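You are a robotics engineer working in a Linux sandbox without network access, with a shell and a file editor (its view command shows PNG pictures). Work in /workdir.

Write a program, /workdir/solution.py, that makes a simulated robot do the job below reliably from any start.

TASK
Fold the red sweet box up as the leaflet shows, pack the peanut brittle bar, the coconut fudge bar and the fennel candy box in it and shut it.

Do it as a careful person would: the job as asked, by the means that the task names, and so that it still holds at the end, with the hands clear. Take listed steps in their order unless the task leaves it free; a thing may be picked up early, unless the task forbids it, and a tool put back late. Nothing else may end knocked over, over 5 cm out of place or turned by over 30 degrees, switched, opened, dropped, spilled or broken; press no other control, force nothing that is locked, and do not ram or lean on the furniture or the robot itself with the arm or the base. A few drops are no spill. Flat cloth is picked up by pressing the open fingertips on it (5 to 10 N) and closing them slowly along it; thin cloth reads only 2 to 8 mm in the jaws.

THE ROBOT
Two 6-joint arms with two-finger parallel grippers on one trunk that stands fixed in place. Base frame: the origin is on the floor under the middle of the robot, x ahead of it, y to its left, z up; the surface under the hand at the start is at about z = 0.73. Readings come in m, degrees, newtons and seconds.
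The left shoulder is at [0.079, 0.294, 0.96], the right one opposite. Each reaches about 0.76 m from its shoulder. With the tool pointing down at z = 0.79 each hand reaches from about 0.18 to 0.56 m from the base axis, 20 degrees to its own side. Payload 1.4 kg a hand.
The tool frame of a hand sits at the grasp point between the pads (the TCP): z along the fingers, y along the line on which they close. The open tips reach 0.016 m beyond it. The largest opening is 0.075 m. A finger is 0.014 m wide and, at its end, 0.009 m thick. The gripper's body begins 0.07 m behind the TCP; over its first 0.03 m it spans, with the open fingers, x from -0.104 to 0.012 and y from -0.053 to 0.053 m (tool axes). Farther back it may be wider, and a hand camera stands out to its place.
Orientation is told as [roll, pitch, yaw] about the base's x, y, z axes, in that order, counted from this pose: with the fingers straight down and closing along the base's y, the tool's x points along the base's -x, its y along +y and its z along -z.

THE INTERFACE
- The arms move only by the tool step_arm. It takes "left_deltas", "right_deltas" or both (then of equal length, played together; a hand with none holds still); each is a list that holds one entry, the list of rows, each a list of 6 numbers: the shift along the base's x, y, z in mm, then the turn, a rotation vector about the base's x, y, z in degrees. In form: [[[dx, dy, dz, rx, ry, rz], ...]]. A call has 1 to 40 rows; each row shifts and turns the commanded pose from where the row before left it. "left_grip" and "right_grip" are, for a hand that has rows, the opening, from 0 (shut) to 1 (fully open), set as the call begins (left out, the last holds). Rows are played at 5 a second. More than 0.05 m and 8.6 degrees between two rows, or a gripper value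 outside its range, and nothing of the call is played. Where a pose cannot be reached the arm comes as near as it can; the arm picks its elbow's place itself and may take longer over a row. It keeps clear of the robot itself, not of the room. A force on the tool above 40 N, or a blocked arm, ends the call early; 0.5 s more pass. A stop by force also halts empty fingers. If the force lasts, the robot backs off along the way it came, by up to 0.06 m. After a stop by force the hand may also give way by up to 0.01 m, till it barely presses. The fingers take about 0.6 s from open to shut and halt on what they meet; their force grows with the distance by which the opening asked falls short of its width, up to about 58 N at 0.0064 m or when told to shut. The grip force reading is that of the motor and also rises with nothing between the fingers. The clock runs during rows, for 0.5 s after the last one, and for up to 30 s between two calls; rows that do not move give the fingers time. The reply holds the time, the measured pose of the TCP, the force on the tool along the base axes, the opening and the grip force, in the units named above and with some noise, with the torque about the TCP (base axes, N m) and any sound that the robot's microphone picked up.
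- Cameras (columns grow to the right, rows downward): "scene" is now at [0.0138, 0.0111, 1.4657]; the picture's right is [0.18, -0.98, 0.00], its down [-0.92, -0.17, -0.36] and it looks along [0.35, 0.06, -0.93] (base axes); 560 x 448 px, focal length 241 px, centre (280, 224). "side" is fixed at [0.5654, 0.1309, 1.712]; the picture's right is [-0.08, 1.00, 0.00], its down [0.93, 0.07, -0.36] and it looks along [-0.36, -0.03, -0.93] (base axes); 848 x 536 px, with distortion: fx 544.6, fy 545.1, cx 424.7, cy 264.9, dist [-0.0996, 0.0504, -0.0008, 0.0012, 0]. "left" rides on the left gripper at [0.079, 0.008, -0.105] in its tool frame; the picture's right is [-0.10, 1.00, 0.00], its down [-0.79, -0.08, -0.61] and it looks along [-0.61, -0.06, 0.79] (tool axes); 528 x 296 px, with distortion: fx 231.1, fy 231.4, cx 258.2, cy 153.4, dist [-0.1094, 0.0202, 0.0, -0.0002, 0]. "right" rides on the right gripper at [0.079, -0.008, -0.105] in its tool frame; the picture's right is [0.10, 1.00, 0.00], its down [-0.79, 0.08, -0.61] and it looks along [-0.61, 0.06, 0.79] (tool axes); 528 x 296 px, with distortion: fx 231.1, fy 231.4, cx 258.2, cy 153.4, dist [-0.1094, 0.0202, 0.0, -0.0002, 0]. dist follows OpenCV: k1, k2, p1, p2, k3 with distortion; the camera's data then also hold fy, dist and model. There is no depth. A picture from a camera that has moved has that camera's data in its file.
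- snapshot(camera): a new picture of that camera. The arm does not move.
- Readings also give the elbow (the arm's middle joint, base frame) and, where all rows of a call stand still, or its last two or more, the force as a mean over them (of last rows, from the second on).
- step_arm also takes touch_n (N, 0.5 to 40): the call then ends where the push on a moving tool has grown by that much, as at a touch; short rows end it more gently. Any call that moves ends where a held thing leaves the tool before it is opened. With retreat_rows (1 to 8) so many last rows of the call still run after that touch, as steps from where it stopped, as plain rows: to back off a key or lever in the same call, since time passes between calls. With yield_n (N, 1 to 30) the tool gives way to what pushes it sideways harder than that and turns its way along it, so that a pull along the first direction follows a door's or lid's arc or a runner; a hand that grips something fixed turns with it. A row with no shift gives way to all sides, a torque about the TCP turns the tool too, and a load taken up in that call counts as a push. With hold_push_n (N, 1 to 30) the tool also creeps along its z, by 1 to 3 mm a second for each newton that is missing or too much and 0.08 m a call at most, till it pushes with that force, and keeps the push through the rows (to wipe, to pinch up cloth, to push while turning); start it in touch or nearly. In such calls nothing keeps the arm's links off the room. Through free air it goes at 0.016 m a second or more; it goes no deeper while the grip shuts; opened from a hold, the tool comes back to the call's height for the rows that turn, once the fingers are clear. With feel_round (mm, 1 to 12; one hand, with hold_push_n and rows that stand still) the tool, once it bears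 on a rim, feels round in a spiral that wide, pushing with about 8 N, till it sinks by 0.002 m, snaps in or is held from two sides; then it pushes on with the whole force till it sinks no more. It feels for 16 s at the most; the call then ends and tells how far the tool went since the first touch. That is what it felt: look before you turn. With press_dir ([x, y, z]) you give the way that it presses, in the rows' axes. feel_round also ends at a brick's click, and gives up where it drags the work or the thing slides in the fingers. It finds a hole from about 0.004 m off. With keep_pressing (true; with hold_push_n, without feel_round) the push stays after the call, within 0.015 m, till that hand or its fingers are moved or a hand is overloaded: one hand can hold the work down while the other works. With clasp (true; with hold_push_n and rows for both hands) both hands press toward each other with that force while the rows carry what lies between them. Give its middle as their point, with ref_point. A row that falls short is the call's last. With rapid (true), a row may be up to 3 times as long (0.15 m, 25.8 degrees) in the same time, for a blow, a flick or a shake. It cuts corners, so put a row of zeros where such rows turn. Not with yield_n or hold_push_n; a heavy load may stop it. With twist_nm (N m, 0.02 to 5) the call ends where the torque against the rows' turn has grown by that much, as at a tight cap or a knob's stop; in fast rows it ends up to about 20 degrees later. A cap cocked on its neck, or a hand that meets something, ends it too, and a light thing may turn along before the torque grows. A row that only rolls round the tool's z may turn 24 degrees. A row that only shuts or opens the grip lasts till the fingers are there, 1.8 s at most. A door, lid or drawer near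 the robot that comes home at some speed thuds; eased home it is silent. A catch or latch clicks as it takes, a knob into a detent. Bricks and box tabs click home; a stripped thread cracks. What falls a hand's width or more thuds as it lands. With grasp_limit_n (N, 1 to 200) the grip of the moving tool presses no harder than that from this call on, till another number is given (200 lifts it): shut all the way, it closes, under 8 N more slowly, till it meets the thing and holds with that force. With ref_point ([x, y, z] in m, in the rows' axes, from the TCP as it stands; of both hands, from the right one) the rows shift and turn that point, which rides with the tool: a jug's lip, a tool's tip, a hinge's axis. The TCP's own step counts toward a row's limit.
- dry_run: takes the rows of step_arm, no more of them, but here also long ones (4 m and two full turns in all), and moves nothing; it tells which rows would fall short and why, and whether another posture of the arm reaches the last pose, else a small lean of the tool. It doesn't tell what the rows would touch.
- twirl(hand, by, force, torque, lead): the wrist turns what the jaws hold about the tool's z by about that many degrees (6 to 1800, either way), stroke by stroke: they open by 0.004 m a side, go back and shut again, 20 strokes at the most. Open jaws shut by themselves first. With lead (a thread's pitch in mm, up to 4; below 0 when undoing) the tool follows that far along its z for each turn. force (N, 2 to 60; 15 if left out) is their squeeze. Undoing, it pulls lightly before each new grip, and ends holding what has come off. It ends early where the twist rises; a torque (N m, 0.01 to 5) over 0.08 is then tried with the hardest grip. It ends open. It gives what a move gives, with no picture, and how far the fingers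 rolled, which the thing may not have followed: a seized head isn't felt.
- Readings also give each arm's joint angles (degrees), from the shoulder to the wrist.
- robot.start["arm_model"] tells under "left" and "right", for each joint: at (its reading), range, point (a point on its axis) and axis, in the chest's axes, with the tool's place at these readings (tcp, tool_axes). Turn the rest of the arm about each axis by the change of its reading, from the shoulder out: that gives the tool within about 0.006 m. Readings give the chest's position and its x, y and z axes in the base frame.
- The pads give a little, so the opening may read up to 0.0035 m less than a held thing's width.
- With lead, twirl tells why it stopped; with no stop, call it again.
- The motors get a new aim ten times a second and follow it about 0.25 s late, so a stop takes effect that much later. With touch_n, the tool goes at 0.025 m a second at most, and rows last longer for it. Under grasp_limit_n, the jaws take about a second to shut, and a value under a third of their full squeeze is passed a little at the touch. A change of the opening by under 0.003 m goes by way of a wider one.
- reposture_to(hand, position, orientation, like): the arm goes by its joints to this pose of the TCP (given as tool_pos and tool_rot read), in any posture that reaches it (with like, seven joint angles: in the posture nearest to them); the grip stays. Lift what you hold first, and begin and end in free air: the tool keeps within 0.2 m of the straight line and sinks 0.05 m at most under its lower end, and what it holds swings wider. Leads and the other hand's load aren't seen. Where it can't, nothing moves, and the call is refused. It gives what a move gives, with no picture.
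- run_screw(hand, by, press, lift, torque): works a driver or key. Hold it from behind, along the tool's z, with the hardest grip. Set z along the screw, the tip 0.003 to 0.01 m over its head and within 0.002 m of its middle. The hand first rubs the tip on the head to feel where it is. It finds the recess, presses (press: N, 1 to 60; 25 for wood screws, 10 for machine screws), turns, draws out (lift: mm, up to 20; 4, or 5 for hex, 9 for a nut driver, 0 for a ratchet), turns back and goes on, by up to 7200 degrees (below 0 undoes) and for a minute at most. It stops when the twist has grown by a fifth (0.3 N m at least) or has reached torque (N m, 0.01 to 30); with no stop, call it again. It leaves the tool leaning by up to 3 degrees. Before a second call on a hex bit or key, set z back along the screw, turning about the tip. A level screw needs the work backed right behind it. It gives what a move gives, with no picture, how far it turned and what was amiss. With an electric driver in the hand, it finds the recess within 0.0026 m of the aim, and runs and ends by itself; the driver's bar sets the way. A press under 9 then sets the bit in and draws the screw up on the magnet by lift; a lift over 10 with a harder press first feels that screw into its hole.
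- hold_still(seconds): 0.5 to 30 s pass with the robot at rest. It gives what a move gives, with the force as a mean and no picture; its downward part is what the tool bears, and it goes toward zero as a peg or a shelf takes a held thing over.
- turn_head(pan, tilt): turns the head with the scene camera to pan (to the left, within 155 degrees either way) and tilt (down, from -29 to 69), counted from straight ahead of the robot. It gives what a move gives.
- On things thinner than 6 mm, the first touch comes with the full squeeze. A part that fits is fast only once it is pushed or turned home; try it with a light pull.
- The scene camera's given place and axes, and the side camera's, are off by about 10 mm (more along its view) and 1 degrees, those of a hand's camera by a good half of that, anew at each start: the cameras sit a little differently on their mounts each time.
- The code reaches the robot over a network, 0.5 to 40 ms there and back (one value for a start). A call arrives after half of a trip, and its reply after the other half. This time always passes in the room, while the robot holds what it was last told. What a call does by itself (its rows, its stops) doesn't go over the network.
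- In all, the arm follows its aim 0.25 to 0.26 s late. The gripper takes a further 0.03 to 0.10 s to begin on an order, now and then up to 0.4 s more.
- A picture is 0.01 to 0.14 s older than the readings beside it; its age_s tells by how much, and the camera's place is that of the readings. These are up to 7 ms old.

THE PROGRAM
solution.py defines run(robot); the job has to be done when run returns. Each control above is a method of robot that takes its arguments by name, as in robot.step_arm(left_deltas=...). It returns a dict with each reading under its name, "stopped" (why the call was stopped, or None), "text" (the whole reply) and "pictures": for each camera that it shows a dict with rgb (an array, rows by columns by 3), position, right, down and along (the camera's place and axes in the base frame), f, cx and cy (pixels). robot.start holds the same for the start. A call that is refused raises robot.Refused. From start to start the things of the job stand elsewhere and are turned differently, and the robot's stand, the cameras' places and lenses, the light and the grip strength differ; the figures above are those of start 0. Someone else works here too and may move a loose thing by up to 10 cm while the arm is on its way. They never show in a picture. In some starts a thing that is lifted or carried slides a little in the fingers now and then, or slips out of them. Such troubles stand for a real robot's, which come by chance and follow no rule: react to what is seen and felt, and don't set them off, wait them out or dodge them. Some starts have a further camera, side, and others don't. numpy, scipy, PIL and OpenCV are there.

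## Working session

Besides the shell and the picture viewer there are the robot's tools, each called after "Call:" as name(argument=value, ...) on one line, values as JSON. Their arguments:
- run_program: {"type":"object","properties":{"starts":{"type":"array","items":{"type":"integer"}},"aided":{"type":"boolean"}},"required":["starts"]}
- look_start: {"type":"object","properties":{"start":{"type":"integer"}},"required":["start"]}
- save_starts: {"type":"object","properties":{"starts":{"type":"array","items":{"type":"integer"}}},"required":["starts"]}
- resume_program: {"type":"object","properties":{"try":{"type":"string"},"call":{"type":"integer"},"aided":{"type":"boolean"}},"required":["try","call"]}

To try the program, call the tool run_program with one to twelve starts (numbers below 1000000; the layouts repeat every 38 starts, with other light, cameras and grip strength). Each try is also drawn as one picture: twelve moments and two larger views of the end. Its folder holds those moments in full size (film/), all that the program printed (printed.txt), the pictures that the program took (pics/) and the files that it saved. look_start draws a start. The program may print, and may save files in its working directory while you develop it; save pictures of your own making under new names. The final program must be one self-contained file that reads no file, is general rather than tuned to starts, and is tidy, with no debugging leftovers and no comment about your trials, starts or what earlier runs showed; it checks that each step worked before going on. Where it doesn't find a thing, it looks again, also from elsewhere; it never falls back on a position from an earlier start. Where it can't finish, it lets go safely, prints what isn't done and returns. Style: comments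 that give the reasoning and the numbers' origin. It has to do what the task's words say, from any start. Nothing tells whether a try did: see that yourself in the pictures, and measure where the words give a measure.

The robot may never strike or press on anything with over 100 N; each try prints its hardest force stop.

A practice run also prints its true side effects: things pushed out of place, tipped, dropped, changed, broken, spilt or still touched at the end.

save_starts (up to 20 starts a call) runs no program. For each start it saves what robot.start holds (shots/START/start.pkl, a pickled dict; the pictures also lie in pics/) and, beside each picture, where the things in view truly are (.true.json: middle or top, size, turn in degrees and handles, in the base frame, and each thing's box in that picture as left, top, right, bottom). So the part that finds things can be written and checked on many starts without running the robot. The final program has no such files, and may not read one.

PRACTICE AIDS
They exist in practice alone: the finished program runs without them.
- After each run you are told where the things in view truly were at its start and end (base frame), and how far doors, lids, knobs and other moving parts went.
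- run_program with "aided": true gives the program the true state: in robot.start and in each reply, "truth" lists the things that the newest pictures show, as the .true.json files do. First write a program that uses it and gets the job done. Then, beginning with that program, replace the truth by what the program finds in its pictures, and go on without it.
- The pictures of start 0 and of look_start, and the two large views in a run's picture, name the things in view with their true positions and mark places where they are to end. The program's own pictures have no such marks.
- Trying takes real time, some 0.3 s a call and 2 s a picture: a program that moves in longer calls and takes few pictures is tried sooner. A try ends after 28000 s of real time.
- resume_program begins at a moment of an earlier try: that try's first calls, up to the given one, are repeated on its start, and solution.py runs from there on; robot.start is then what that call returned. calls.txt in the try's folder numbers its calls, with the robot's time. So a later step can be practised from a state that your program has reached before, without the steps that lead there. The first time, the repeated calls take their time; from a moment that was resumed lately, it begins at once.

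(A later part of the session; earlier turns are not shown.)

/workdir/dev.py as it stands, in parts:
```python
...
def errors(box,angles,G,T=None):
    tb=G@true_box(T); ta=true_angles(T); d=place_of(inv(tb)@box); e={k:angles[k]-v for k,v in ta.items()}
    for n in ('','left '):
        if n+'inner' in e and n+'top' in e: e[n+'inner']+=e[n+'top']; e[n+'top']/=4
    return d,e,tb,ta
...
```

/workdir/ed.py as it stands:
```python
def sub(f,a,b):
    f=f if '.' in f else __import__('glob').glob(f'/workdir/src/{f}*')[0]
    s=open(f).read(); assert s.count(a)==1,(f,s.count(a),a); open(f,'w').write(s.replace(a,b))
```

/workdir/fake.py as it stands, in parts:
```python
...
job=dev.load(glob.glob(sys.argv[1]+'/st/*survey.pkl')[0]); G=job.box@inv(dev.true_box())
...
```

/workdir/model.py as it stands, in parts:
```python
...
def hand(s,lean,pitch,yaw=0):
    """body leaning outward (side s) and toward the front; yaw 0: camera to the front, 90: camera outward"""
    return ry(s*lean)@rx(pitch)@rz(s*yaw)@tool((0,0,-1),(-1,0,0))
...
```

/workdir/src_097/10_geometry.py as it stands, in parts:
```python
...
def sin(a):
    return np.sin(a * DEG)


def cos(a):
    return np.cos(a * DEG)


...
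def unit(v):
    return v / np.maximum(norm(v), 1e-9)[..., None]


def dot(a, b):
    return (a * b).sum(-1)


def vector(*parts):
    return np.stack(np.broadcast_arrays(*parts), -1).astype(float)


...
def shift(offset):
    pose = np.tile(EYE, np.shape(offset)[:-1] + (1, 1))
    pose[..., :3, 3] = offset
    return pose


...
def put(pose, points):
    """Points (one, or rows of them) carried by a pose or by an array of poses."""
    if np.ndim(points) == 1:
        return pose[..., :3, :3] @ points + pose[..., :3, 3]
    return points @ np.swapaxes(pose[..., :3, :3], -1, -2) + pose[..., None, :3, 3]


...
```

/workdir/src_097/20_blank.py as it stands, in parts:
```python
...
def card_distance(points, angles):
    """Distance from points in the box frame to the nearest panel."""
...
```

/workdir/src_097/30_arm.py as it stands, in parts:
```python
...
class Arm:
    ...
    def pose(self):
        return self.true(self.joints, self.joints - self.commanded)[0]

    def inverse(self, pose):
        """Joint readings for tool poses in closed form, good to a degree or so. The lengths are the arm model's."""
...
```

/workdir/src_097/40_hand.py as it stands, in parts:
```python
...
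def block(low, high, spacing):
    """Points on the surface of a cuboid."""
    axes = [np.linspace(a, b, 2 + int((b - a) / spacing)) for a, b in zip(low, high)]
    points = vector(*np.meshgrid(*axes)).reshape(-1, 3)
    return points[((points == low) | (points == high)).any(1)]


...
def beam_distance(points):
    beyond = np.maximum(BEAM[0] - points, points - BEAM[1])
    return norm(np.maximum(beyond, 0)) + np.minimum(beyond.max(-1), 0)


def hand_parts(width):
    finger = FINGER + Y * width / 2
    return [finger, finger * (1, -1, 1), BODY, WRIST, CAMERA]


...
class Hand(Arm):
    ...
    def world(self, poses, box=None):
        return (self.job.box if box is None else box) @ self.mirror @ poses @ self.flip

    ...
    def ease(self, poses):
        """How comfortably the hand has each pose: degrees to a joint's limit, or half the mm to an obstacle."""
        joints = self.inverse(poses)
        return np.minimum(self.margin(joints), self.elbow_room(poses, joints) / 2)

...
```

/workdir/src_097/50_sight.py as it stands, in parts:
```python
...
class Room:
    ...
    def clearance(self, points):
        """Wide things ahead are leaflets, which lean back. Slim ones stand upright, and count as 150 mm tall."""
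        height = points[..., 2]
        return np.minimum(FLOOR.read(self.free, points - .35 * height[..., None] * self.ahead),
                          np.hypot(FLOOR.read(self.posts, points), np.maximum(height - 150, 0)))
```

View /workdir/v/a.png

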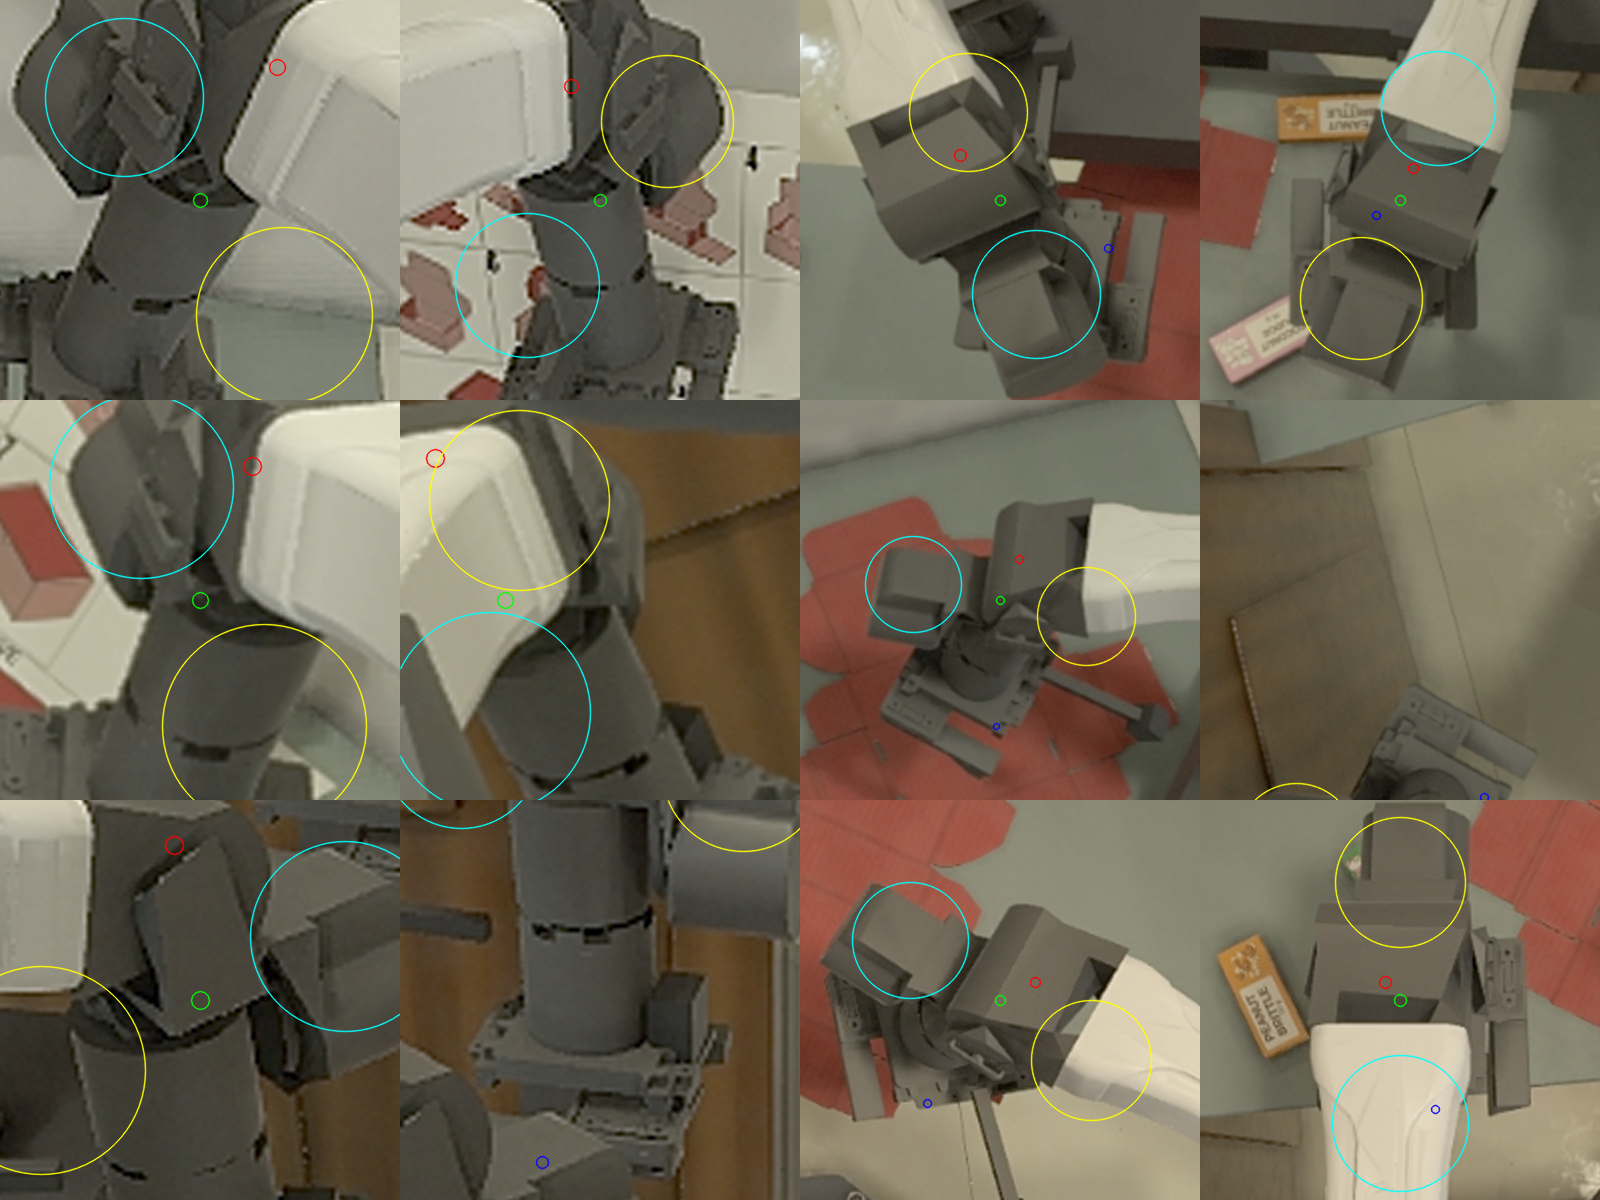

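```bash
cd /workdir; cat src/80_fold.py
```

```text
# ---------------------------------------------------------------------------------------------------- folding

# A crease springs back to about 0.6 x (the greatest angle that it has had - 11), a little less after a short hold.
# So whatever has to stand upright by itself is folded to 150 or more and held there.

FINE_FINGER = finger_points(2, 56)
CORNER = np.array([6, 0, 16.])      # the edge of the fingertips that is lowest when the hand leans toward its camera


def touch(name, angles, spot, turn, width=0):
    """The pose with these axes in which a fingertip over a spot of a panel just touches its outside.

    With open jaws, it is the finger at +y that touches.
    """
    pose = panel(name, angles)
    point = fingertip(width)
    fingers = FINE_FINGER + Y * width / 2 if width else np.vstack([FINE_FINGER, FINE_FINGER * (1, -1, 1)])
    flat = (fingers - point) @ turn[:3, :3].T @ pose[:3, :3] + (*spot, 0)
    over = SHEET.read(OUTSIDE[NAMES.index(name)], flat) <= 0
    return at(put(pose, np.array([*spot, -flat[over, 2].max()])), turn, point)


def fingertip(width):
    return TIP + Y * (width / 2 + 4.5) if width else TIP


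def keyed(keys, value):
    """Interpolate in a table whose first column rises."""
    first, *others = np.transpose(keys)
    return [np.interp(value, first, column) for column in others]


class Straddle:
    """Lifts a panel that lies flat. One finger stands against its edge, the other presses on its crease; they squeeze
    the panel between them and tilt it up about the crease. It then stays high enough for a finger to get under it."""

    def __init__(self, edge, out, turn, tilt):
        self.edge, self.out, self.turn, self.tilt = np.array([*edge, 0.]), out, turn, tilt
        self.sign = np.sign(turn[:3, 1] @ out)              # which finger is the outer one
        self.outer = np.array([5, self.sign * OPEN / 2, 16])

    def leaning(self, angle):
        return screw(twist(np.cross(self.out, Z)), angle) @ self.turn

    def inner(self, width):
        return np.array([5, -self.sign * (width / 2 + 9), 16])

    def poses(self):
        first = at(self.edge + 4 * self.out, self.leaning(-6), self.outer)
        return [first, moved(first, 30 * Z), self.pressing()[1]]

    def pressing(self):
        return [at(self.edge - self.out, self.leaning(-2.5), self.outer),
                at(self.edge - 68 * self.out, self.leaning(self.tilt), self.inner(55))]

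    def play(self, hand):
        first, out = self.poses()[0], self.out
        hand.approach(moved(first, 30 * Z), OPEN)
        hand.job.fresh = False
        hand.move(moved(first, np.outer([8, 2], Z)), step=6)
        hand.move(first, force=.5, point=self.outer)
        hand.move(moved(first, -5 * out), force=-.5 * (Z + out), point=self.outer, step=3)
        hand.move(self.pressing()[0], force=14, point=(5, -10 * self.sign, 16))
        hand.move(grip=0, squeeze=9, wait=5)
        if hand.width < 55:                                 # the outer finger slid over the edge
            hand.move(backed(hand.there(), 8), force=0, grip=OPEN, step=8)
            hand.move(backed(hand.there(), 40), step=20)
            return
        inner = self.inner(hand.width)
        foot = put(hand.here(), inner) * (1, 1, 0) + CARD * Z
        hand.move(at(foot, self.leaning(-2.5), inner), force=18, point=inner, grip=0, squeeze=17)
        tilts = np.r_[0, np.linspace(4, self.tilt, 8)]
        hand.move(at(foot + np.outer(tilts, out) / 10, self.leaning(tilts), inner))
        if hand.width > 48:
            hand.job.wait(2)
        foot += 8 * out
        if hand.width < 25:                                 # the jaws have slipped shut; opened under load they would jam
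            hand.move(force=0)
        hand.move(at(foot + 6 * Z, self.leaning(self.tilt), inner), force=0, grip=OPEN, step=8)
        hand.move(at(foot + np.outer([8, 8, 50], Z), self.leaning([self.tilt - 15, 10, 0]), inner))


def scoop_poses(grip, angle, length, reach):
    """The way into the pinch grip(angle, reach) of a panel at this angle, the lower finger passing under its edge."""
    aim = max(angle, 45)
    pose = grip(aim, reach + 4)
    below = -pose[:3, 1] * np.sign(pose[2, 1])
    first = moved(pose, below * max(length * sin(aim - angle) - 18, 0))
    return [backed(first, 34), first, pose, grip(aim, reach)]


def scoop(hand, poses):
    hand.approach(poses[0], 50)
    hand.job.fresh = False
    hand.move(poses[1], step=12)
    hand.move(*poses[2:], grip=18, step=4)
    shut_jaws(hand)


def release(hand, width, distance):
    hand.move(grip=width, wait=2)
    hand.move(backed(hand.there(), distance))


# ---- leaflet step 2: the front and back walls

def front_pinch(angle, reach=44):
    return pinch('front', {'front': angle}, (-35, -59 - reach), rx(90) @ tilted(15, 0, 90))


def back_pinch(angle, reach=39):
    """The back wall is taken by its ear. Past 140 the ears' lower edges jam on the side panels unless they bend back."""
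    angles = {'back': angle, 'back ear': np.interp(angle, (100, 145), (0, -23))}
    return pinch('back ear', angles, (127, 59 + reach), rx(-90) @ tilted(22, 0, -90))


def overfolding_place(hand, wall, grip):
    """Where the hand can fold a wall right over; None if sweets had to be set aside for it first."""
    job, needs = hand.job, Needs(hand, [grip(angle) for angle in (90, 120, 156)], [grip(156)])
    place, _ = best_place(job, [needs], job.angles | {wall: 90})
    return None if make_way(job, lying(*way_to(job, place).T), needs.poses) else place


def overfold(hand, grip, start, place, end, force, point):
    """Fold a long wall over and bring it back upright. The table bears the push, so the box needs no holding."""
    bend(hand, grip, start, 90, 5)
    reach = put(hand.here(), TIP)[2] - CARD / 2             # how deep the jaws really hold
    if hand.other.holding:
        hand.other.retreat()                                # the lid is about to swing over that hand
        hand.other.park()
    hand.move(force=3)
    carry(hand, place, 3)
    bend(hand, partial(grip, reach=reach), 90, 120, 5)
    bend(hand, partial(grip, reach=reach), 120, end, force, point)
    hand.job.wait(12)
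    bend(hand, partial(grip, reach=reach), end, 88, 0)
    release(hand, 24, 50)


def fold_front(job):
    angle = job.angles['front']
    lift = Straddle((job.rng.uniform(18, 26), -59 - 65 * cos(angle)), -Y, rz(5) @ tilted(15, 0, 90), 48)
    poses = scoop_poses(front_pinch, max(angle, 18), 67, 44) + [front_pinch(90)]
    if angle < 18:
        hand = lay_out(job, poses + lift.poses(), lift.pressing())
    else:
        hand = lay_out(job, poses, []) if angle < 60 else arrange(job, poses)
    if hand and angle < 18:
        hand.expect({'front': 24})
        lift.play(hand)
    elif hand and (place := overfolding_place(hand, 'front', front_pinch)) is not None:
        scoop(hand, scoop_poses(front_pinch, job.angles['front'], 67, 44))
        job.expect({'front': 88, 'front ear': -20, 'left front ear': -20}, {'front': 65, 'front ear': 0, 'left front ear': 0})
        overfold(hand, front_pinch, max(angle, 45), place, 155, 7, TIP)


def fold_back(job):
    def lift(angle):
        """The back wall's only free edge is that of its ear, in the notch beside the lid's wing."""
        return Straddle((117, 59 + 61 * cos(angle)), Y, rz(-10.7) @ tilted(10, 0, 90), 48)

    angle = job.angles['back']
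    if angle < 17:
        hand = arrange(job, lift(angle).poses(), pressing=lift(angle).pressing(), held=True)
        angle = job.angles['back']
        hand.expect({'back': 20 if angle > 8 else 13, 'back ear': 7})
        return lift(angle).play(hand)
    hand = arrange(job, scoop_poses(back_pinch, angle, 57, 39) + [back_pinch(90)], held=angle < 60)
    angle, place = job.angles['back'], overfolding_place(hand, 'back', back_pinch)
    if angle > 15 and place is not None:
        scoop(hand, scoop_poses(back_pinch, angle, 57, 39))
        job.expect({'back': 88, 'back ear': -9, 'left back ear': -9}, {'back': 65})
        overfold(hand, back_pinch, max(angle, 45), place, 156, 9, 45 * Z)       # the push acts at the ear's crease


# ---- step 3: the ears

# The hand's lean, pitch and yaw at each angle of the ear: it keeps clear of the other panels.
EAR_KEYS = {'back': [(-15, 50, 0, 15), (10, 50, 0, 15), (35, 50, 20, 15), (60, 50, 30, 15), (85, 40, 38, 15),
                     (110, 24, 38, 15), (130, 20, 38, 12), (175, 20, 38, 4)],
            'front': [(-15, 30, 0, -55), (10, 30, 0, -55), (60, 12, 3, -55), (110, 20, 10, -55), (175, 20, 0, -55)]}


def fold_ear(job, side, wall):
    """A fingertip sweeps the ear round. It pushes low and far out, or the wall would lean instead."""
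    name, end = wall + ' ear', 1 if wall == 'back' else -1

    def pose_at(angle):
        return touch(name, {wall: job.angles[wall], name: angle}, (137, 75 * end), tilted(*keyed(EAR_KEYS[wall], angle)))

    poses = [moved(pose_at(-25), (45, 0, 35)), moved(pose_at(70), (60, 0, 30))]
    hand = arrange(job, poses + [pose_at(angle) for angle in (-25, 10, 35, 60, 85, 110, 152)], [side], held=True)
    start = min(hand.angles[name] - 15, 60)
    hand.approach(moved(pose_at(start), (45, 0, 35)), 0)
    hand.expect({name: 92})
    hand.move(pose_at(start), step=15)
    for angle in ramp(start, 152, 5):
        poses = [pose_at(part) for part in ramp(angle - (152 - start) / 5, angle, 3)]
        hand.move(*poses, force=-1.6 * vector(sin(angle), end * cos(angle), 0))
    job.wait(4)
    hand.move(*[pose_at(angle) for angle in ramp(152, 110, 4)], force=0)
    hand.move(pose_at(85), moved(pose_at(70), [(0, 0, 0), (20, 0, 5), (60, 0, 30)]))


def straighten_back(job, side):
    """Folding the ears pushes the back wall out, which lifts its ears into the way of the side walls. Pull it up by the lid."""
    def pose_at(back, lid):
        return pinch('lid', {'back': back, 'lid': lid}, (68, 205), rx(-90) @ tilted(62, 0, 90))

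    start = job.angles['back'], job.angles['lid']
    hand = arrange(job, [backed(pose_at(*start), 95), pose_at(*start), pose_at(95, 5)], [side], held=True)
    start = job.angles['back'], job.angles['lid']
    hand.approach(backed(pose_at(*start), 95), 40)
    hand.expect({'back': 87, 'lid': 0})
    hand.move(pose_at(*start), step=15)
    shut_jaws(hand)
    bend(hand, pose_at, start, (95, 5), -2 * Y)
    job.wait(3)
    bend(hand, pose_at, (95, 5), (88, 0), 0)
    release(hand, 40, 95)


# ---- steps 4 and 5: the double side walls

def side_angles(outer, top, inner):
    return {'outer': outer, 'top': top, 'inner': inner}


ROLLED, SPRUNG = side_angles(90, 81, 99), side_angles(52, 45, 68)       # a side wall locked, and one that sprang open again


def side_pinch(total, reach=40, outer=0):
    rest = (total - outer) / 2
    return pinch('inner', side_angles(outer, rest, rest), (165.1 + reach, 0), tilted(90, 30))


def top_pinch(outer, top, depth=160):
    """So deep a pinch that the jaws hold the narrow top strip, and its outer crease bends.
    It is toward the front, or the gripper's body would catch the lid's wing."""
    return pinch('top', side_angles(outer, top, 0), (depth, -22), tilted(90, 22), CORNER)


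def crease_side(job, side):
    """Raise the outer wall, and fold the top crease: it is stiffer than the inner one and would stay flat in the roll."""
    def lift(total):
        return Straddle((165 + 63.4 * cos(total), job.rng.uniform(-20, -10)), X, rz(-5) @ tilted(0, 25), 44)

    def measure():
        return [job.angles[on_side(name, side)] for name in ('outer', 'top', 'inner')]

    poses = scoop_poses(side_pinch, 15, 66, 40) + [side_pinch(104, outer=92), top_pinch(50, 0), top_pinch(10, 95)]
    hand = arrange(job, poses + lift(0).poses(), [side], lift(0).pressing(), held=True)
    outer, total = measure()[0], sum(measure())
    if total < 13:
        hand.expect({'outer': outer, 'inner': 22})
        return lift(total).play(hand)
    scoop(hand, scoop_poses(lambda angle, reach: side_pinch(angle, reach, outer), total, 66, 40))
    hand.expect(side_angles(49, 47, 6), side_angles(45, 2, 10))

    def pose_at(outer, total):
        return side_pinch(total, outer=outer)

    bend(hand, pose_at, (outer, max(total, 45)), (92, 104), -X)
    job.wait(3)
    bend(hand, pose_at, (92, 104), (50, 70), 0)
    hand.move(grip=30, wait=2)
    hand.move(top_pinch(47, 14, 200), top_pinch(47, 10, 175), top_pinch(47, 8), step=10)
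    hand.move(top_pinch(47, 3), grip=10)
    shut_jaws(hand)
    last = 47, 3
    for angles, push, seconds in (((35, 35), 4, 0), ((10, 95), 6, 6), ((60, 45), 0, 0), ((91, 15), -2, 6), ((55, 50), 0, 0)):
        bend(hand, top_pinch, last, angles, push * vector(sin(angles[0]), 0, -cos(angles[0])))
        hand.check_arrival(24)
        last = angles
        if seconds:
            job.wait(seconds)
    hand.move(grip=34, wait=2)
    hand.move(moved(backed(hand.there(), 80), [(-8, 0, 0), (70, 0, 10)]))


def cage(outer, top, inner):
    """The pose and opening with one fingertip on the outer wall and one on the inner wall, over the top."""
    angles = side_angles(outer, top, inner)
    low = put(panel('outer', angles), vector(122.3, -8, 0))
    highs = put(panel('inner', angles), vector(165.1 + np.arange(15, 40), -8, 0))
    high = highs[np.abs(norm(highs - low) - 72).argmin()]
    width = min(norm(high - low), 72)
    lean = min(atan2(high[2] - low[2], low[0] - high[0]), 70)
    return at(high, tilted(lean, 25), CORNER + Y * width / 2), width


def astride(height, width=9):
    """The jaws upright astride the double wall, the outer pad on its outside."""
    return at((94.8, -8, height), tilted(0, 25), CORNER - Y * width / 2)


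def roll_side(job, side):
    """The jaws roll the inner wall over the ears, squeeze the two walls together and press the tabs into their slots."""
    poses = [cage(50, 43, 13)[0], cage(90, 43, 13)[0], cage(91, 77, 62)[0], astride(22)]
    hand = arrange(job, poses + [backed(poses[0], 57)], [side], [astride(22)], held=True)
    outer, top, inner = (hand.angles[name] for name in ('outer', 'top', 'inner'))
    start = backed(cage(outer, top + 3, inner + 2)[0], 12)
    hand.approach(backed(start, 45), 72)
    hand.expect(ROLLED, SPRUNG)
    hand.move(start, step=15)
    for part, push in zip(np.split(ramp(outer, 90, 8), 2), (3, 6)):
        poses, widths = zip(*[cage(angle, top + 3, inner + 2) for angle in part])
        hand.move(*poses, force=-push * X, point=CORNER - Y * 36, step=8, turn=4)
    for total, angle, push in ((170, 62, 6), (190, 70, 5), (210, 74, 4), (230, 77, 3)):
        if total > 90 + top + inner or total == 230:
            pose, width = cage(91, angle, total - 91 - angle)
            hand.move(pose, grip=width, force=vector(-push, 0, -2), point=CORNER - Y * width / 2, step=6, turn=4)
    press_tabs(hand)


def press_tabs(hand):
    # The tabs drag on the floor for the last degrees, which takes the full squeeze, low down.
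    job = hand.job
    hand.move(astride(22, 34), grip=34, force=vector(-2, 0, -4), step=4, wait=2)
    hand.move(astride(22, 22), grip=22, force=-2 * X, wait=2)
    hand.move(astride(22), grip=0, force=0, wait=5)
    if hand.width < 12:
        # A hard squeeze holds the inner wall up by friction; under a light one it can be pushed down.
        hand.move(grip=0, squeeze=14, wait=4)
        for height, push in ((22, 12), (21, 18), (19, 22)):
            if not tabs_clicked(job):
                hand.move(astride(height), force=push, step=2, wait=2)
    hand.move(force=0)
    hand.move(grip=30, wait=3)
    hand.move(backed(hand.there(), 75), step=15)


def press_side(job, side):
    """For a side wall that stands rolled up, but is only wedged."""
    hand = arrange(job, [backed(astride(22, 34), 75), astride(22)], [side], [astride(22)], held=True)
    hand.approach(backed(astride(22, 34), 75), 34)
    hand.expect(ROLLED, SPRUNG)
    hand.move(backed(astride(22, 34), 15), step=12)
    press_tabs(hand)


def tabs_clicked(job):
    return job.clicks >= 2 * len(job.locked) + 2


def rolled_up(job, side):
    angles = job.hands[side].angles
    return angles['outer'] > 82 and angles['outer'] + angles['top'] + angles['inner'] > 255


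def fold_side(job, side):
    angles = job.hands[side].angles
    for wall in ('back', 'front'):
        if angles[wall + ' ear'] < 65 and angles['outer'] < 15:     # it has been knocked out again
            return fold_ear(job, side, wall)
    pulls = 0 if job.done[-1:] != [straighten_back] else 1 if job.done[-2:] != [straighten_back] * 2 else 2
    if rolled_up(job, side):
        step = press_side
    elif angles['outer'] < 30 or angles['top'] + angles['inner'] < 35:
        step = crease_side
    elif angles['back'] < (84.5, 81, 0)[pulls]:
        step = straighten_back
    else:
        step = roll_side
    step(job, side)
    job.done.append(step)


def side_locked(job, side):
    """A side wall is locked when both its tabs have clicked, or when it stays rolled up though pressed twice more."""
    if side not in job.locked and rolled_up(job, side) and (tabs_clicked(job) or job.done[-2:] == [press_side] * 2):
        job.locked.append(side)
        job.clicks, job.done = 2 * len(job.locked), []
        job.angles |= {on_side(name, side): angle for name, angle in (ROLLED | {'front ear': 90, 'back ear': 90}).items()}
    return side in job.locked


# ---- steps 6 and 7: wings, flap and lid

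AJAR, TUCKED = 18, 62       # angles of the lid: past the second, the flap's tip is below the rim of the front wall
SHUT, UNTUCKED = {'lid': 90, 'flap': 88}, [{'lid': 35, 'flap': 66}, {'lid': 48, 'flap': 66}]


def fold_wing(job, side):
    """One finger sweeps the wing round from behind; the jaws then squeeze it flat on the lid."""
    def turn():
        return rx(job.angles['back'] - 90) @ tilted(62, 0, 90)

    def pose_at(angle):
        # At first the push bends the lid forward with the wing.
        angles = {'back': job.angles['back'] + 4 * max(cos(angle), 0), 'lid': 8 * cos(max(angle, 0)), 'wing': angle}
        return touch('wing', angles, (128, 181), turn(), 55)

    def squeezing():
        return at(put(panel('lid', {'back': job.angles['back']}), vector(42, 181, 5)), turn())

    poses = [moved(backed(pose_at(-30), 40), 30 * X), pose_at(-30), pose_at(50), pose_at(135), squeezing()]
    hand = arrange(job, poses, [side], held=True)
    start = min(hand.angles['wing'] - 30, 20)
    hand.approach(moved(backed(pose_at(start), 40), 30 * X), 55)
    hand.expect({'wing': 100})
    hand.move(pose_at(start), step=15)
    push = 4
    for end in (20, 50, 90, 135):
        direction = -vector(sin(end), cos(end), 0)
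        hand.move(*map(pose_at, ramp(start, end, 4)), force=push * direction, point=fingertip(55), step=12)
        start, push = end, hand.insist(fingertip(55), direction)
    hand.move(squeezing(), force=0, grip=0, wait=4)
    job.wait(4)
    hand.move(grip=60, wait=2)
    hand.move(moved(hand.there(), (75, -10, 0)), step=15)
    hand.move(backed(hand.there(), 40))


def fold_flap(job):
    def pose_at(lid, flap):
        return pinch('flap', {'back': job.angles['back'], 'lid': lid, 'flap': flap}, (0, 271.5), rx(-90) @ tilted(35, 0, 90))

    # A lid that stands ajar is bent back as well, for only an upright one can be tucked in.
    ajar, start = job.angles['lid'] > AJAR, (job.angles['lid'], job.angles['flap'])
    end, rest = ((-start[0] / 2 - 6, 88), (0, start[1])) if ajar else ((-6, 88), (0, 48))
    poses = [moved(backed(pose_at(*start), 40), 25 * Z), pose_at(*start), pose_at(*end)]
    hand = arrange(job, poses if ajar else poses + shutting_poses())
    start = job.angles['lid'], job.angles['flap']
    hand.approach(moved(backed(pose_at(*start), 40), 25 * Z), 40)
    hand.expect({'lid': rest[0], 'flap': rest[1]})
    hand.move(backed(pose_at(*start), 30), pose_at(*start), step=15)
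    shut_jaws(hand)
    hand.move(force=0 if ajar else 6)
    bend(hand, pose_at, start, end, vector(0, 2, -1) if ajar else 6)
    job.wait(6 if ajar else 3)
    bend(hand, pose_at, end, rest, 0)
    release(hand, 34, 55)


def on_flap(back, lid, flap, reach):
    return put(panel('flap', {'back': back, 'lid': lid, 'flap': flap}), vector(0, 238.5 + reach, 0))


def roof(lid, reach, pitch):
    """The pose and opening with the fingertips on the roof that the lid makes with the flap, folded to 114."""
    front, across, top = on_flap(90, lid, 114, reach), vector(0, cos(pitch), sin(pitch)), panel('lid', {'back': 90, 'lid': lid})
    width = (top[:3, 3] - front) @ top[:3, 2] / (across @ top[:3, 2])
    return at(front + across * width / 2, rx(pitch) @ tilted(35, 0, 90), CORNER), width


def shutting_poses():
    first = at(on_flap(90, 0, 47, 33), tilted(35, 0, 90), CORNER + 27 * Y)
    return [moved(first, 50 * Z), first, roof(36, 42, 0)[0], roof(66, 39, 14)[0], PRESSING]


REAR = CORNER - Y * OPEN / 2
PRESSING = at((0, 15, 68), tilted(35, 0, 90), REAR)         # the rear one of the open fingers on the shut lid


def tuck_lid(job):
    """One finger bends the flap under the lid, and the two keep it so while they lower the lid. So the flap's tip
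    comes down inside the front wall; then the rear finger presses the lid home."""
    hand = arrange(job, shutting_poses())
    back, lid, flap = (job.angles[name] for name in ('back', 'lid', 'flap'))

    def pose_at(more, flap, width, reach=33):
        return at(on_flap(back, lid + more, flap, reach), tilted(35, 0, 90), CORNER + Y * width / 2)

    hand.approach(moved(pose_at(0, flap, 54), (0, -1, 53)), 54)
    hand.expect(SHUT, *UNTUCKED)
    hand.move(moved(pose_at(0, flap, 54), (0, 4, 8)), step=15)
    hand.move(pose_at(2, max(flap, 65), 54), pose_at(6, 92, 54), force=5, point=CORNER + 27 * Y, step=10)
    hand.move(pose_at(8, 97, 40, 38), grip=40, wait=1)
    pose, width = roof(lid + 12, 42, 0)
    hand.move(pose, force=vector(0, 2.5, -6), point=CORNER, step=6, wait=3)
    for angle, reach, pitch in ((25, 42, 0), (36, 42, 0), (46, 42, 5), (56, 41, 10), (66, 39, 14)):
        if angle > lid + 16:
            pose, width = roof(angle, reach, pitch)
            hand.move(pose, grip=width, force=vector(0, 1.5, -6), point=CORNER, step=8)
    for _ in range(5):
        short = put(hand.here(), CORNER + Y * width / 2)[2] - 72       # lower, the flap is well inside the front wall
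        if short < 2:
            break
        hand.move(moved(hand.there(), -min(short + 2, 8) * Z), step=4)
    # The front finger lets go only when the rear one has the lid down at 70 degrees or so. That takes 8 N.
    rear = CORNER - Y * hand.width / 2
    spot = vector(0, min(put(hand.here(), rear)[1], 22), 79)
    hand.move(at(spot, rx(4) @ tilted(35, 0, 90), rear), force=vector(0, -1, -8), point=rear, step=3)
    hand.insist(rear, -Z, 13)
    hand.move(at(spot, tilted(35, 0, 90), REAR), grip=OPEN, step=4)
    press_home(hand)


def press_home(hand):
    hand.move(PRESSING, force=7, point=REAR, step=5)
    hand.insist(REAR, -Z, 12)
    if put(hand.here(), REAR)[2] < 76:
        hand.job.wait(8)
    else:                                                   # the flap stands on the front wall
        hand.expect(*UNTUCKED)
    hand.move(moved(hand.here(), 2 * Z), force=0)
    hand.move(moved(hand.there(), (0, -5, 70)), step=15)


def shut_lid(job):
    if job.angles['lid'] < TUCKED:
        return fold_flap(job) if job.angles['lid'] > AJAR else tuck_lid(job)
    hand = arrange(job, [PRESSING, moved(PRESSING, 60 * Z)])
    hand.approach(moved(PRESSING, 60 * Z), OPEN)
    hand.expect(SHUT, *UNTUCKED)
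    press_home(hand)
```

```bash
cd /workdir; sed -n 75,170p src/30_arm.py; sed -n 55,100p src/20_blank.py; cat ff.sh
```

```text
        weight = -9.81e-3 * np.cross(axes, outward @ centres - outward.sum(1)[:, None] * points)[..., 2]
        lag = lag + np.zeros(6)
        play = .2 * np.tanh(lag / .17) * (np.arange(6) == 0)        # backlash of the first joint
        pose, axes, points = self.forward(joints + errors[..., :6] + FLEX * weight + GIVE * lag + play)
        shoulder = shift(self.pivots[0]) @ nudge(errors[..., 6:12]) @ shift(-self.pivots[0])
        return shoulder @ pose @ nudge(errors[..., 12:]), axes, points

    def pose(self):
        return self.true(self.joints, self.joints - self.commanded)[0]

    def inverse(self, pose):
        """Joint readings for tool poses in closed form, good to a degree or so. The lengths are the arm model's."""
        x, y, z = np.moveaxis(pose[..., :3, :3], -1, 0)
        wrist = put(pose, np.array([-44, 0, -166.3])) - self.errors[6:9] - (*self.pivots[0, :2], self.pivots[1, 2])
        bearing = atan2(wrist[..., 1], wrist[..., 0])
        out, across = vector(cos(bearing), sin(bearing), 0), vector(-sin(bearing), cos(bearing), 0)
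        pitch = atan2(dot(z, out), z[..., 2]) % 360
        ahead = cos(pitch)[..., None] * out - sin(pitch)[..., None] * Z
        u, v = norm(wrist[..., :2]) - 20 - 74 * sin(pitch), wrist[..., 2] - 74 * cos(pitch)
        upper, fore, crook = 264, np.hypot(60, 245), atan2(60, 245)
        stretch = (u * u + v * v - upper ** 2 - fore ** 2) / (2 * upper * fore)
        bend = np.arccos(np.clip(stretch, -1, 1)) / DEG
        shoulder = atan2(u, v) - atan2(fore * sin(bend), upper + fore * cos(bend))
        elbow = bend + crook
        joints = vector(self.side * bearing, shoulder, elbow - 200 * np.maximum(stretch - 1, 0),
                        pitch - shoulder - elbow, np.arccos(np.clip(self.side * dot(z, across), -1, 1)) / DEG,
                        self.side * atan2(-dot(ahead, y), dot(ahead, x)))
        return joints - self.errors[:6]

    def margin(self, joints):
        """Degrees to the nearest joint limit. Those of a nearly straight elbow give little reach, and count half."""
        to_limits = np.minimum(joints - self.low, self.high - joints)[..., [0, 1, 3, 4, 5]].min(-1)
        return np.minimum(to_limits, np.minimum((joints[..., 2] - 25) / 2, self.high[2] - joints[..., 2]))

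    def solve(self, poses, lag=0, joints=None):
        """Joint readings at which the tool truly has these poses, and by how much each pose is missed."""
        joints = self.inverse(poses) if joints is None else joints
        weights = np.array([1, 1, 1, 3.5, 3.5, 3.5])                # a degree counts as 3.5 mm
        for _ in range(10):
            joints = np.clip(joints, self.low + .6, self.high - .6)
            pose, axes, points = self.true(joints, lag)
            miss = difference(poses, pose) * weights
            if np.abs(miss).max() < .05:
                break
            effect = np.concatenate([np.cross(axes, pose[..., None, :3, 3] - points) * DEG, axes], -1) * weights
            pull = dot(effect, miss[..., None, :])
            effect[np.where(pull > 0, self.high - joints, joints - self.low) < .61] = 0     # it stays at its limit
            damping = .003 + .04 * norm(miss)[..., None, None]      # keeps a stretched arm from overshooting
            normal = effect @ np.swapaxes(effect, -1, -2) + damping * np.eye(6)
            joints = joints + np.clip(np.linalg.solve(normal, effect @ miss[..., None])[..., 0], -15, 15)
        return np.clip(joints, self.low + .6, self.high - .6), norm(miss)

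    def torques(self, joints, force, point):
        """N m at each joint for a force at a point of the tool."""
        pose, axes, points = self.forward(joints)
        return np.cross(axes, put(pose, point)[..., None, :] - points) @ force / 1000

    def pressing(self, poses, force):
        """The poses that have to be commanded for the fingertips to press down with this force."""
        joints = self.inverse(poses)
        return self.true(joints + SOFTNESS * self.torques(joints, -force * Z, TIP))[0]

    def rows(self, poses, force, point):
        """Rows for step_arm that take the tool through the poses while its push changes to the given force.

        Each joint is commanded ahead by its friction, in the direction in which it moves, and by its share of the
        force: that is all that makes the soft arm arrive within a millimetre, or press with a known force.
        """
        joints, miss = self.solve(poses, -self.lead)
        if miss.max() > 20:
            raise OutOfReach(f'the {self.name} arm cannot reach')
        share = np.linspace(0, 1, len(poses) + 1)[1:, None]
        load = SOFTNESS * ((1 - share) * self.torques(joints, self.force, self.point)
                           + share * self.torques(joints, force, point))
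        joints = self.solve(poses, -self.lead - load, joints)[0]
        pressing = self.force.any()
        last = self.planned if pressing else self.joints
        leads = [self.lead if pressing else self.commanded - self.joints + SAG]
        for change in np.diff(np.vstack([last, joints]), axis=0):
            leads.append(np.clip(leads[-1] + 4 * change, -FRICTION, FRICTION))
        joints = self.solve(poses, -np.array(leads[1:]) - load, joints)[0]
        commanded = np.clip(joints + leads[1:] + load - SAG, self.low + .6, self.high - .6)
        commands = np.concatenate([[self.command], self.forward(commanded)[0]])
        self.command, self.commanded, self.planned, self.lead = commands[-1], commanded[-1], joints[-1], leads[-1]
        self.aim, self.force, self.point = poses[-1], force, point
        rows = difference(commands[1:], commands[:-1])
        parts = 1 + np.maximum(norm(rows[:, :3]) / 49, norm(rows[:, 3:]) / 8.5).astype(int)     # a row's limits
        return np.repeat(rows / parts[:, None], parts, 0)


def frames(angles):
    """For each panel, the pose that takes it from the flat blank to its folded place in the box frame."""
    poses = screw(CREASES, [angles.get(name, 0) for name in NAMES])
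    for child in range(1, len(NAMES)):
        poses[child] = poses[PARENTS[child]] @ poses[child]
    return poses


def panel(name, angles):
    return frames(angles)[NAMES.index(name)]


def corners(angles):
    return np.vstack([put(pose, outline) for pose, outline in zip(frames(angles), OUTLINES)])


def card_distance(points, angles):
    """Distance from points in the box frame to the nearest panel."""
    nearest = np.inf
    for pose, outside in zip(inv(frames(angles)), OUTSIDE):
        flat = put(pose, points)
        nearest = np.minimum(nearest, np.hypot(np.maximum(SHEET.read(outside, flat), 0), flat[..., 2] - CARD / 2))
    return nearest - CARD / 2


def edge_samples(spacing):
    """Points along all panel outlines, with their outward normals and their panels' numbers."""
    rows = []
    for number, outline in enumerate(OUTLINES):
        for a, b in zip(outline, np.roll(outline, -1, 0)):
            count = int(norm(b - a) / spacing)
            rows += [(*(a + (b - a) * (i + .5) / count), *np.cross(unit(b - a), Z), number) for i in range(count)]
    rows = np.array(rows)
    return rows[:, :3], rows[:, 3:6], rows[:, 6].astype(int)


EDGE_POINTS, EDGE_NORMALS, EDGE_PANELS = edge_samples(6)
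EDGE_IS_CUT = np.min([SHEET.read(outside, EDGE_POINTS + 2 * EDGE_NORMALS) for outside in OUTSIDE], 0) > 0


def rim(angles):
    """Points every 24 mm along the card's cut edges, in the box frame."""
    poses, points = frames(angles)[EDGE_PANELS[EDGE_IS_CUT][::4]], EDGE_POINTS[EDGE_IS_CUT][::4]
    return dot(poses[:, :3, :3], points[:, None]) + poses[:, :3, 3]

#!/bin/bash
# ff.sh run starts... : fake runs, two at a time
r=$1; shift
printf "%s\n" "$@" | xargs -P2 -I{} sh -c "OMP_NUM_THREADS=1 timeout 400 python3 fake.py runs/${r}_start{} $FF > f{}.txt 2>&1"
for s in "$@"; do echo "== $s"; cat f$s.txt | sed -E 's/ +/ /g; s/\.[0-9]+//g; s/\. / /g; s/\.\]/]/g; s/ True sim.*//' | tr '\n' ';' | sed -E 's/fold in the //g; s/ place //g; s/ brittle bar| fudge bar| candy box//g'; echo; done
```

```bash
cd /workdir
cat ed.py; python3 - <<'E'
from ed import sub
sub('40','''CAMERA = put(''','''MOTOR = 38 * unit(block((-1, -1, -1), (1, 1, 1), 2))        # that of the wrist's middle joint, as a ball
CAMERA = put(''')
sub('40','''    def points(self, poses, width):
        return put(poses, np.vstack([*hand_parts(width), self.load]))
''','''    def motor(self, poses):
        """The middle of the motor that stands out from the wrist, away from the shoulder. The hand rolls under it."""
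        roll = self.inverse(poses)[..., 5] + self.errors[5]
        return (poses @ shift(vector(-44 - 66 * cos(roll), self.side * 66 * sin(roll), -166)))[..., :3, 3]

    def points(self, poses, width):
        own = put(poses, np.vstack([*hand_parts(width), self.load]))
        return np.concatenate([own, self.motor(poses)[..., None, :] + MOTOR], -2)
''')
sub('40','''        return ([put(self.pose(), part) for part in hand_parts(self.width)]
''','''        return ([put(self.pose(), part) for part in hand_parts(self.width)] + [self.motor(self.pose()) + MOTOR]
''')
sub('40','''                np.minimum(room.clearance(forearm) - 45, beam_distance(forearm) - 65),
''','''                np.minimum(room.clearance(forearm) - 45, beam_distance(forearm) - 65),
                room.clearance(self.motor(poses))[..., None] - 33,
''')
sub('70','''    for place in job.awkward:
''','''    # The wrist's motor should keep off the lid: coming down on its edge, it is held up.
    left = np.flatnonzero(ease > 0)
    motors = np.array([hand.motor(hand.world(pose, boxes[left])) for hand, pose, _ in needs.poses])
    gaps = card_distance(dot(np.swapaxes(boxes[left, :3, :3], 1, 2), (motors - boxes[left, :3, 3])[..., None, :]), angles)
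    ease[left] *= np.interp(gaps.min(0), (30, 48), (.45, 1))
    for place in job.awkward:
''')
E
sed -n 1,75p src/10_geometry.py; grep -n "SHEET *=" src/20*; cat fake.py | head -70
```

```text
def sub(f,a,b):
    f=f if '.' in f else __import__('glob').glob(f'/workdir/src/{f}*')[0]
    s=open(f).read(); assert s.count(a)==1,(f,s.count(a),a); open(f,'w').write(s.replace(a,b))
"""Fold the red sweet box (a roll-end tray with a tuck lid), pack the three sweets in it and shut it.

Lengths are in mm, angles in degrees, forces in N. The world frame is the robot's base frame with z = 0 on the
table. Poses are 4 x 4 matrices, and most functions take whole arrays of them.

The box frame has its origin in the middle of the box's floor, y toward the lid and x toward the right side wall.
The box is symmetric, so every move is written for the right hand and the right side; the left hand plays it mirrored.
"""
from functools import partial

import cv2
import numpy as np
from scipy.ndimage import distance_transform_edt, map_coordinates
from scipy.optimize import least_squares
from scipy.spatial import cKDTree
from scipy.spatial.transform import Rotation

DEG = np.pi / 180
TABLE = 730                 # height of the table in the base frame
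RIGHT, LEFT = 1, -1
EYE = np.eye(4)
X, Y, Z = np.eye(3)


class Trouble(Exception):
    """A step did not go as planned: the hands let go, and the program looks again before it goes on."""


class OutOfReach(Trouble):
    """An arm could not get where it was sent."""


# ---------------------------------------------------------------------------------------------------- geometry

def sin(a):
    return np.sin(a * DEG)


def cos(a):
    return np.cos(a * DEG)


def atan2(y, x):
    return np.arctan2(y, x) / DEG


def wrap(a):
    return (a + 180) % 360 - 180


def norm(v):
    return np.linalg.norm(v, axis=-1)


def unit(v):
    return v / np.maximum(norm(v), 1e-9)[..., None]


def dot(a, b):
    return (a * b).sum(-1)


def vector(*parts):
    return np.stack(np.broadcast_arrays(*parts), -1).astype(float)


def twist(axis, point=(0, 0, 0)):
    """Generator of the turns about a line."""
    matrix = np.zeros((4, 4))
    matrix[:3, :3] = np.cross(np.eye(3), axis)
    matrix[:3, 3] = -matrix[:3, :3] @ point
    return matrix


def screw(generator, angle):
51:SHEET = Grid((-290, -185), (290, 360), 1)
"""Kinematic smoke test: python3 fake.py survey_dir [x y dir]"""
import sys; sys.path.insert(0,'/workdir')
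import built as B, pickle, glob, time, collections
from built import *
import dev
from dev import hook,D
D.verbose=False; dev.log=lambda *a:None; B.print=print; dev.save=lambda *a:None
np.set_printoptions(precision=0,suppress=True,linewidth=200)
job=dev.load(glob.glob(sys.argv[1]+'/st/*survey.pkl')[0]); G=job.box@inv(dev.true_box())
job.outcomes=[]; job.swept=FLOOR.fill(); job.moves=[]; job.awkward=[]; job.clicks=0; job.done=[]; job.fresh=True; job.locked=[]; job.packed=[]
for n in SWEETS:
    if job.sweets[n] is None: job.sweets[n]=G@dev.true_sweet(n)
if len(sys.argv)>4: x,y,d=map(float,sys.argv[2:5]); job.box=lying(x,y,d-90)
v=pickle.load(open(sorted(glob.glob(sys.argv[1]+'/views/*.pkl'))[0],'rb'))
for h in job.hands.values(): h.low[2]=17; h.holding=None; h.listed=[0]*7; h.blind=v.border|shadow(h.mount,*hand_parts(OPEN)[:3])
import t35
_,views=t35.get(sys.argv[1]); job.room.survey(views,job.tints,[put(G@dev.true_box(),o) for o in OUTLINES]+[put(p,solid(n)) for n,p in job.sweets.items()],job.hands[LEFT].pivots[0])
if '088' in sys.argv[1]:
    job.room.free=np.maximum(job.room.free,FLOOR.distance(~FLOOR.fill(vector([150,620,620,150],[-300,-300,480,480],0))) if 0 else -FLOOR.distance(FLOOR.fill(vector([0,560,560,0],[-300,-300,480,480],0)))); job.room.table=np.maximum(job.room.table,-FLOOR.distance(FLOOR.fill(vector([170,560,560,170],[-300,-300,480,480],0))))
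class S: t=0; pics=0; worst=collections.defaultdict(lambda:np.full(6,99.))
def who():
    f=sys._getframe(2); names=[]
    while f: names.append(f.f_code.co_name); f=f.f_back
    return [n for n in names if n not in ('move','go','_','<lambda>','call','approach','bend','<module>','persist')]
def call(job,control,**k):
    if control=='hold_still': S.t+=k['seconds']
    if control=='step_arm':
        for h in job.hands.values():
            if h.name+'_deltas' in k:
                S.t+=.5+.2*len(k[h.name+'_deltas'][0]); h.joints=h.planned; h.reported=h.forward(h.joints)[0]; w=who()
                if h.name+'_grip' in k:
                    h.width=75*k[h.name+'_grip']
                    if h.width==0: h.width={'play':66,'shut_jaws':2.3,'hold':2.3,'transfer':42,'press_tabs':9}.get(w[0],0)
                c=h.clearances(h.joints[None],h.width)[0][0]; key=w[0]+' '+h.name[0]; S.worst[key]=(c[3]<-5 and print('        tight',key,put(h.aim,TIP),place_of(job.box)) or 0)+np.minimum(S.worst[key],np.r_[c,h.margin(h.joints)])
    if who()[0]=='press_tabs': job.clicks=2*len(job.locked)+2
    return {'stopped':None,'text':'','heard':'click'}
Job.call=call
def snap(h): S.pics+=1; return None
Hand.snap=snap
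class F: pass
def track(job,views): f=F(); f.box=job.box; f.angles=job.angles; f.sound=True; f.doubt=np.zeros(23); return f
Job.track=track
Job.spot=lambda job,name: job.look_at(job.sweets[name][:3,3],job.free_hands())
B.find_sweet=lambda *a:[]
@hook(Job,'expect')
def _(old,job,a,*b):
    if a.get('back')==13: a['back']=20
    if 92 in a.values(): a['back']=72
    old(job,a,*b)
def traced(name):
    f=getattr(B,name)
    def g(*a,**k):
        r=f(*a,**k)
        if name=='best_place': print('      place',r[0]+(0,0,90),r[1].hand.name,rate(job,r[0][None],r[1],*a[2:]).round(1))
        if name=='shove': print('      shoved to',place_of(job.box)+(0,0,90))
        if name=='transfer': print('      moved',a[1],place_of(a[3]))
        return r
    setattr(B,name,g)
for n in ('best_place','shove','transfer'): traced(n)
def _do(job,name,old=B.draw_out): old(job,name); job.sweets[name]=moved(job.sweets[name],45*unit(vector(400,.7*job.sweets[name][1,3],0)-job.sweets[name][:3,3])); print('drawn',name)
B.draw_out=_do
import traceback
@hook(Job,'recover')
def _(old,job):
    print('   at',[f'{f.name}:{f.lineno}' for f in traceback.extract_tb(sys.exc_info()[2])][1:]); S.t+=0; S.bad=getattr(S,'bad',0)+1
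    if S.bad>1: sys.exit()
    old(job)
for what,*rest in stages(job):
    t=time.process_time(); ok=persist(job,*rest); print(what,ok,'sim',round(S.t),'pics',S.pics,'cpu',round(time.process_time()-t,1))
    if not ok or ('-s' in sys.argv and 'lock' in what): break
```

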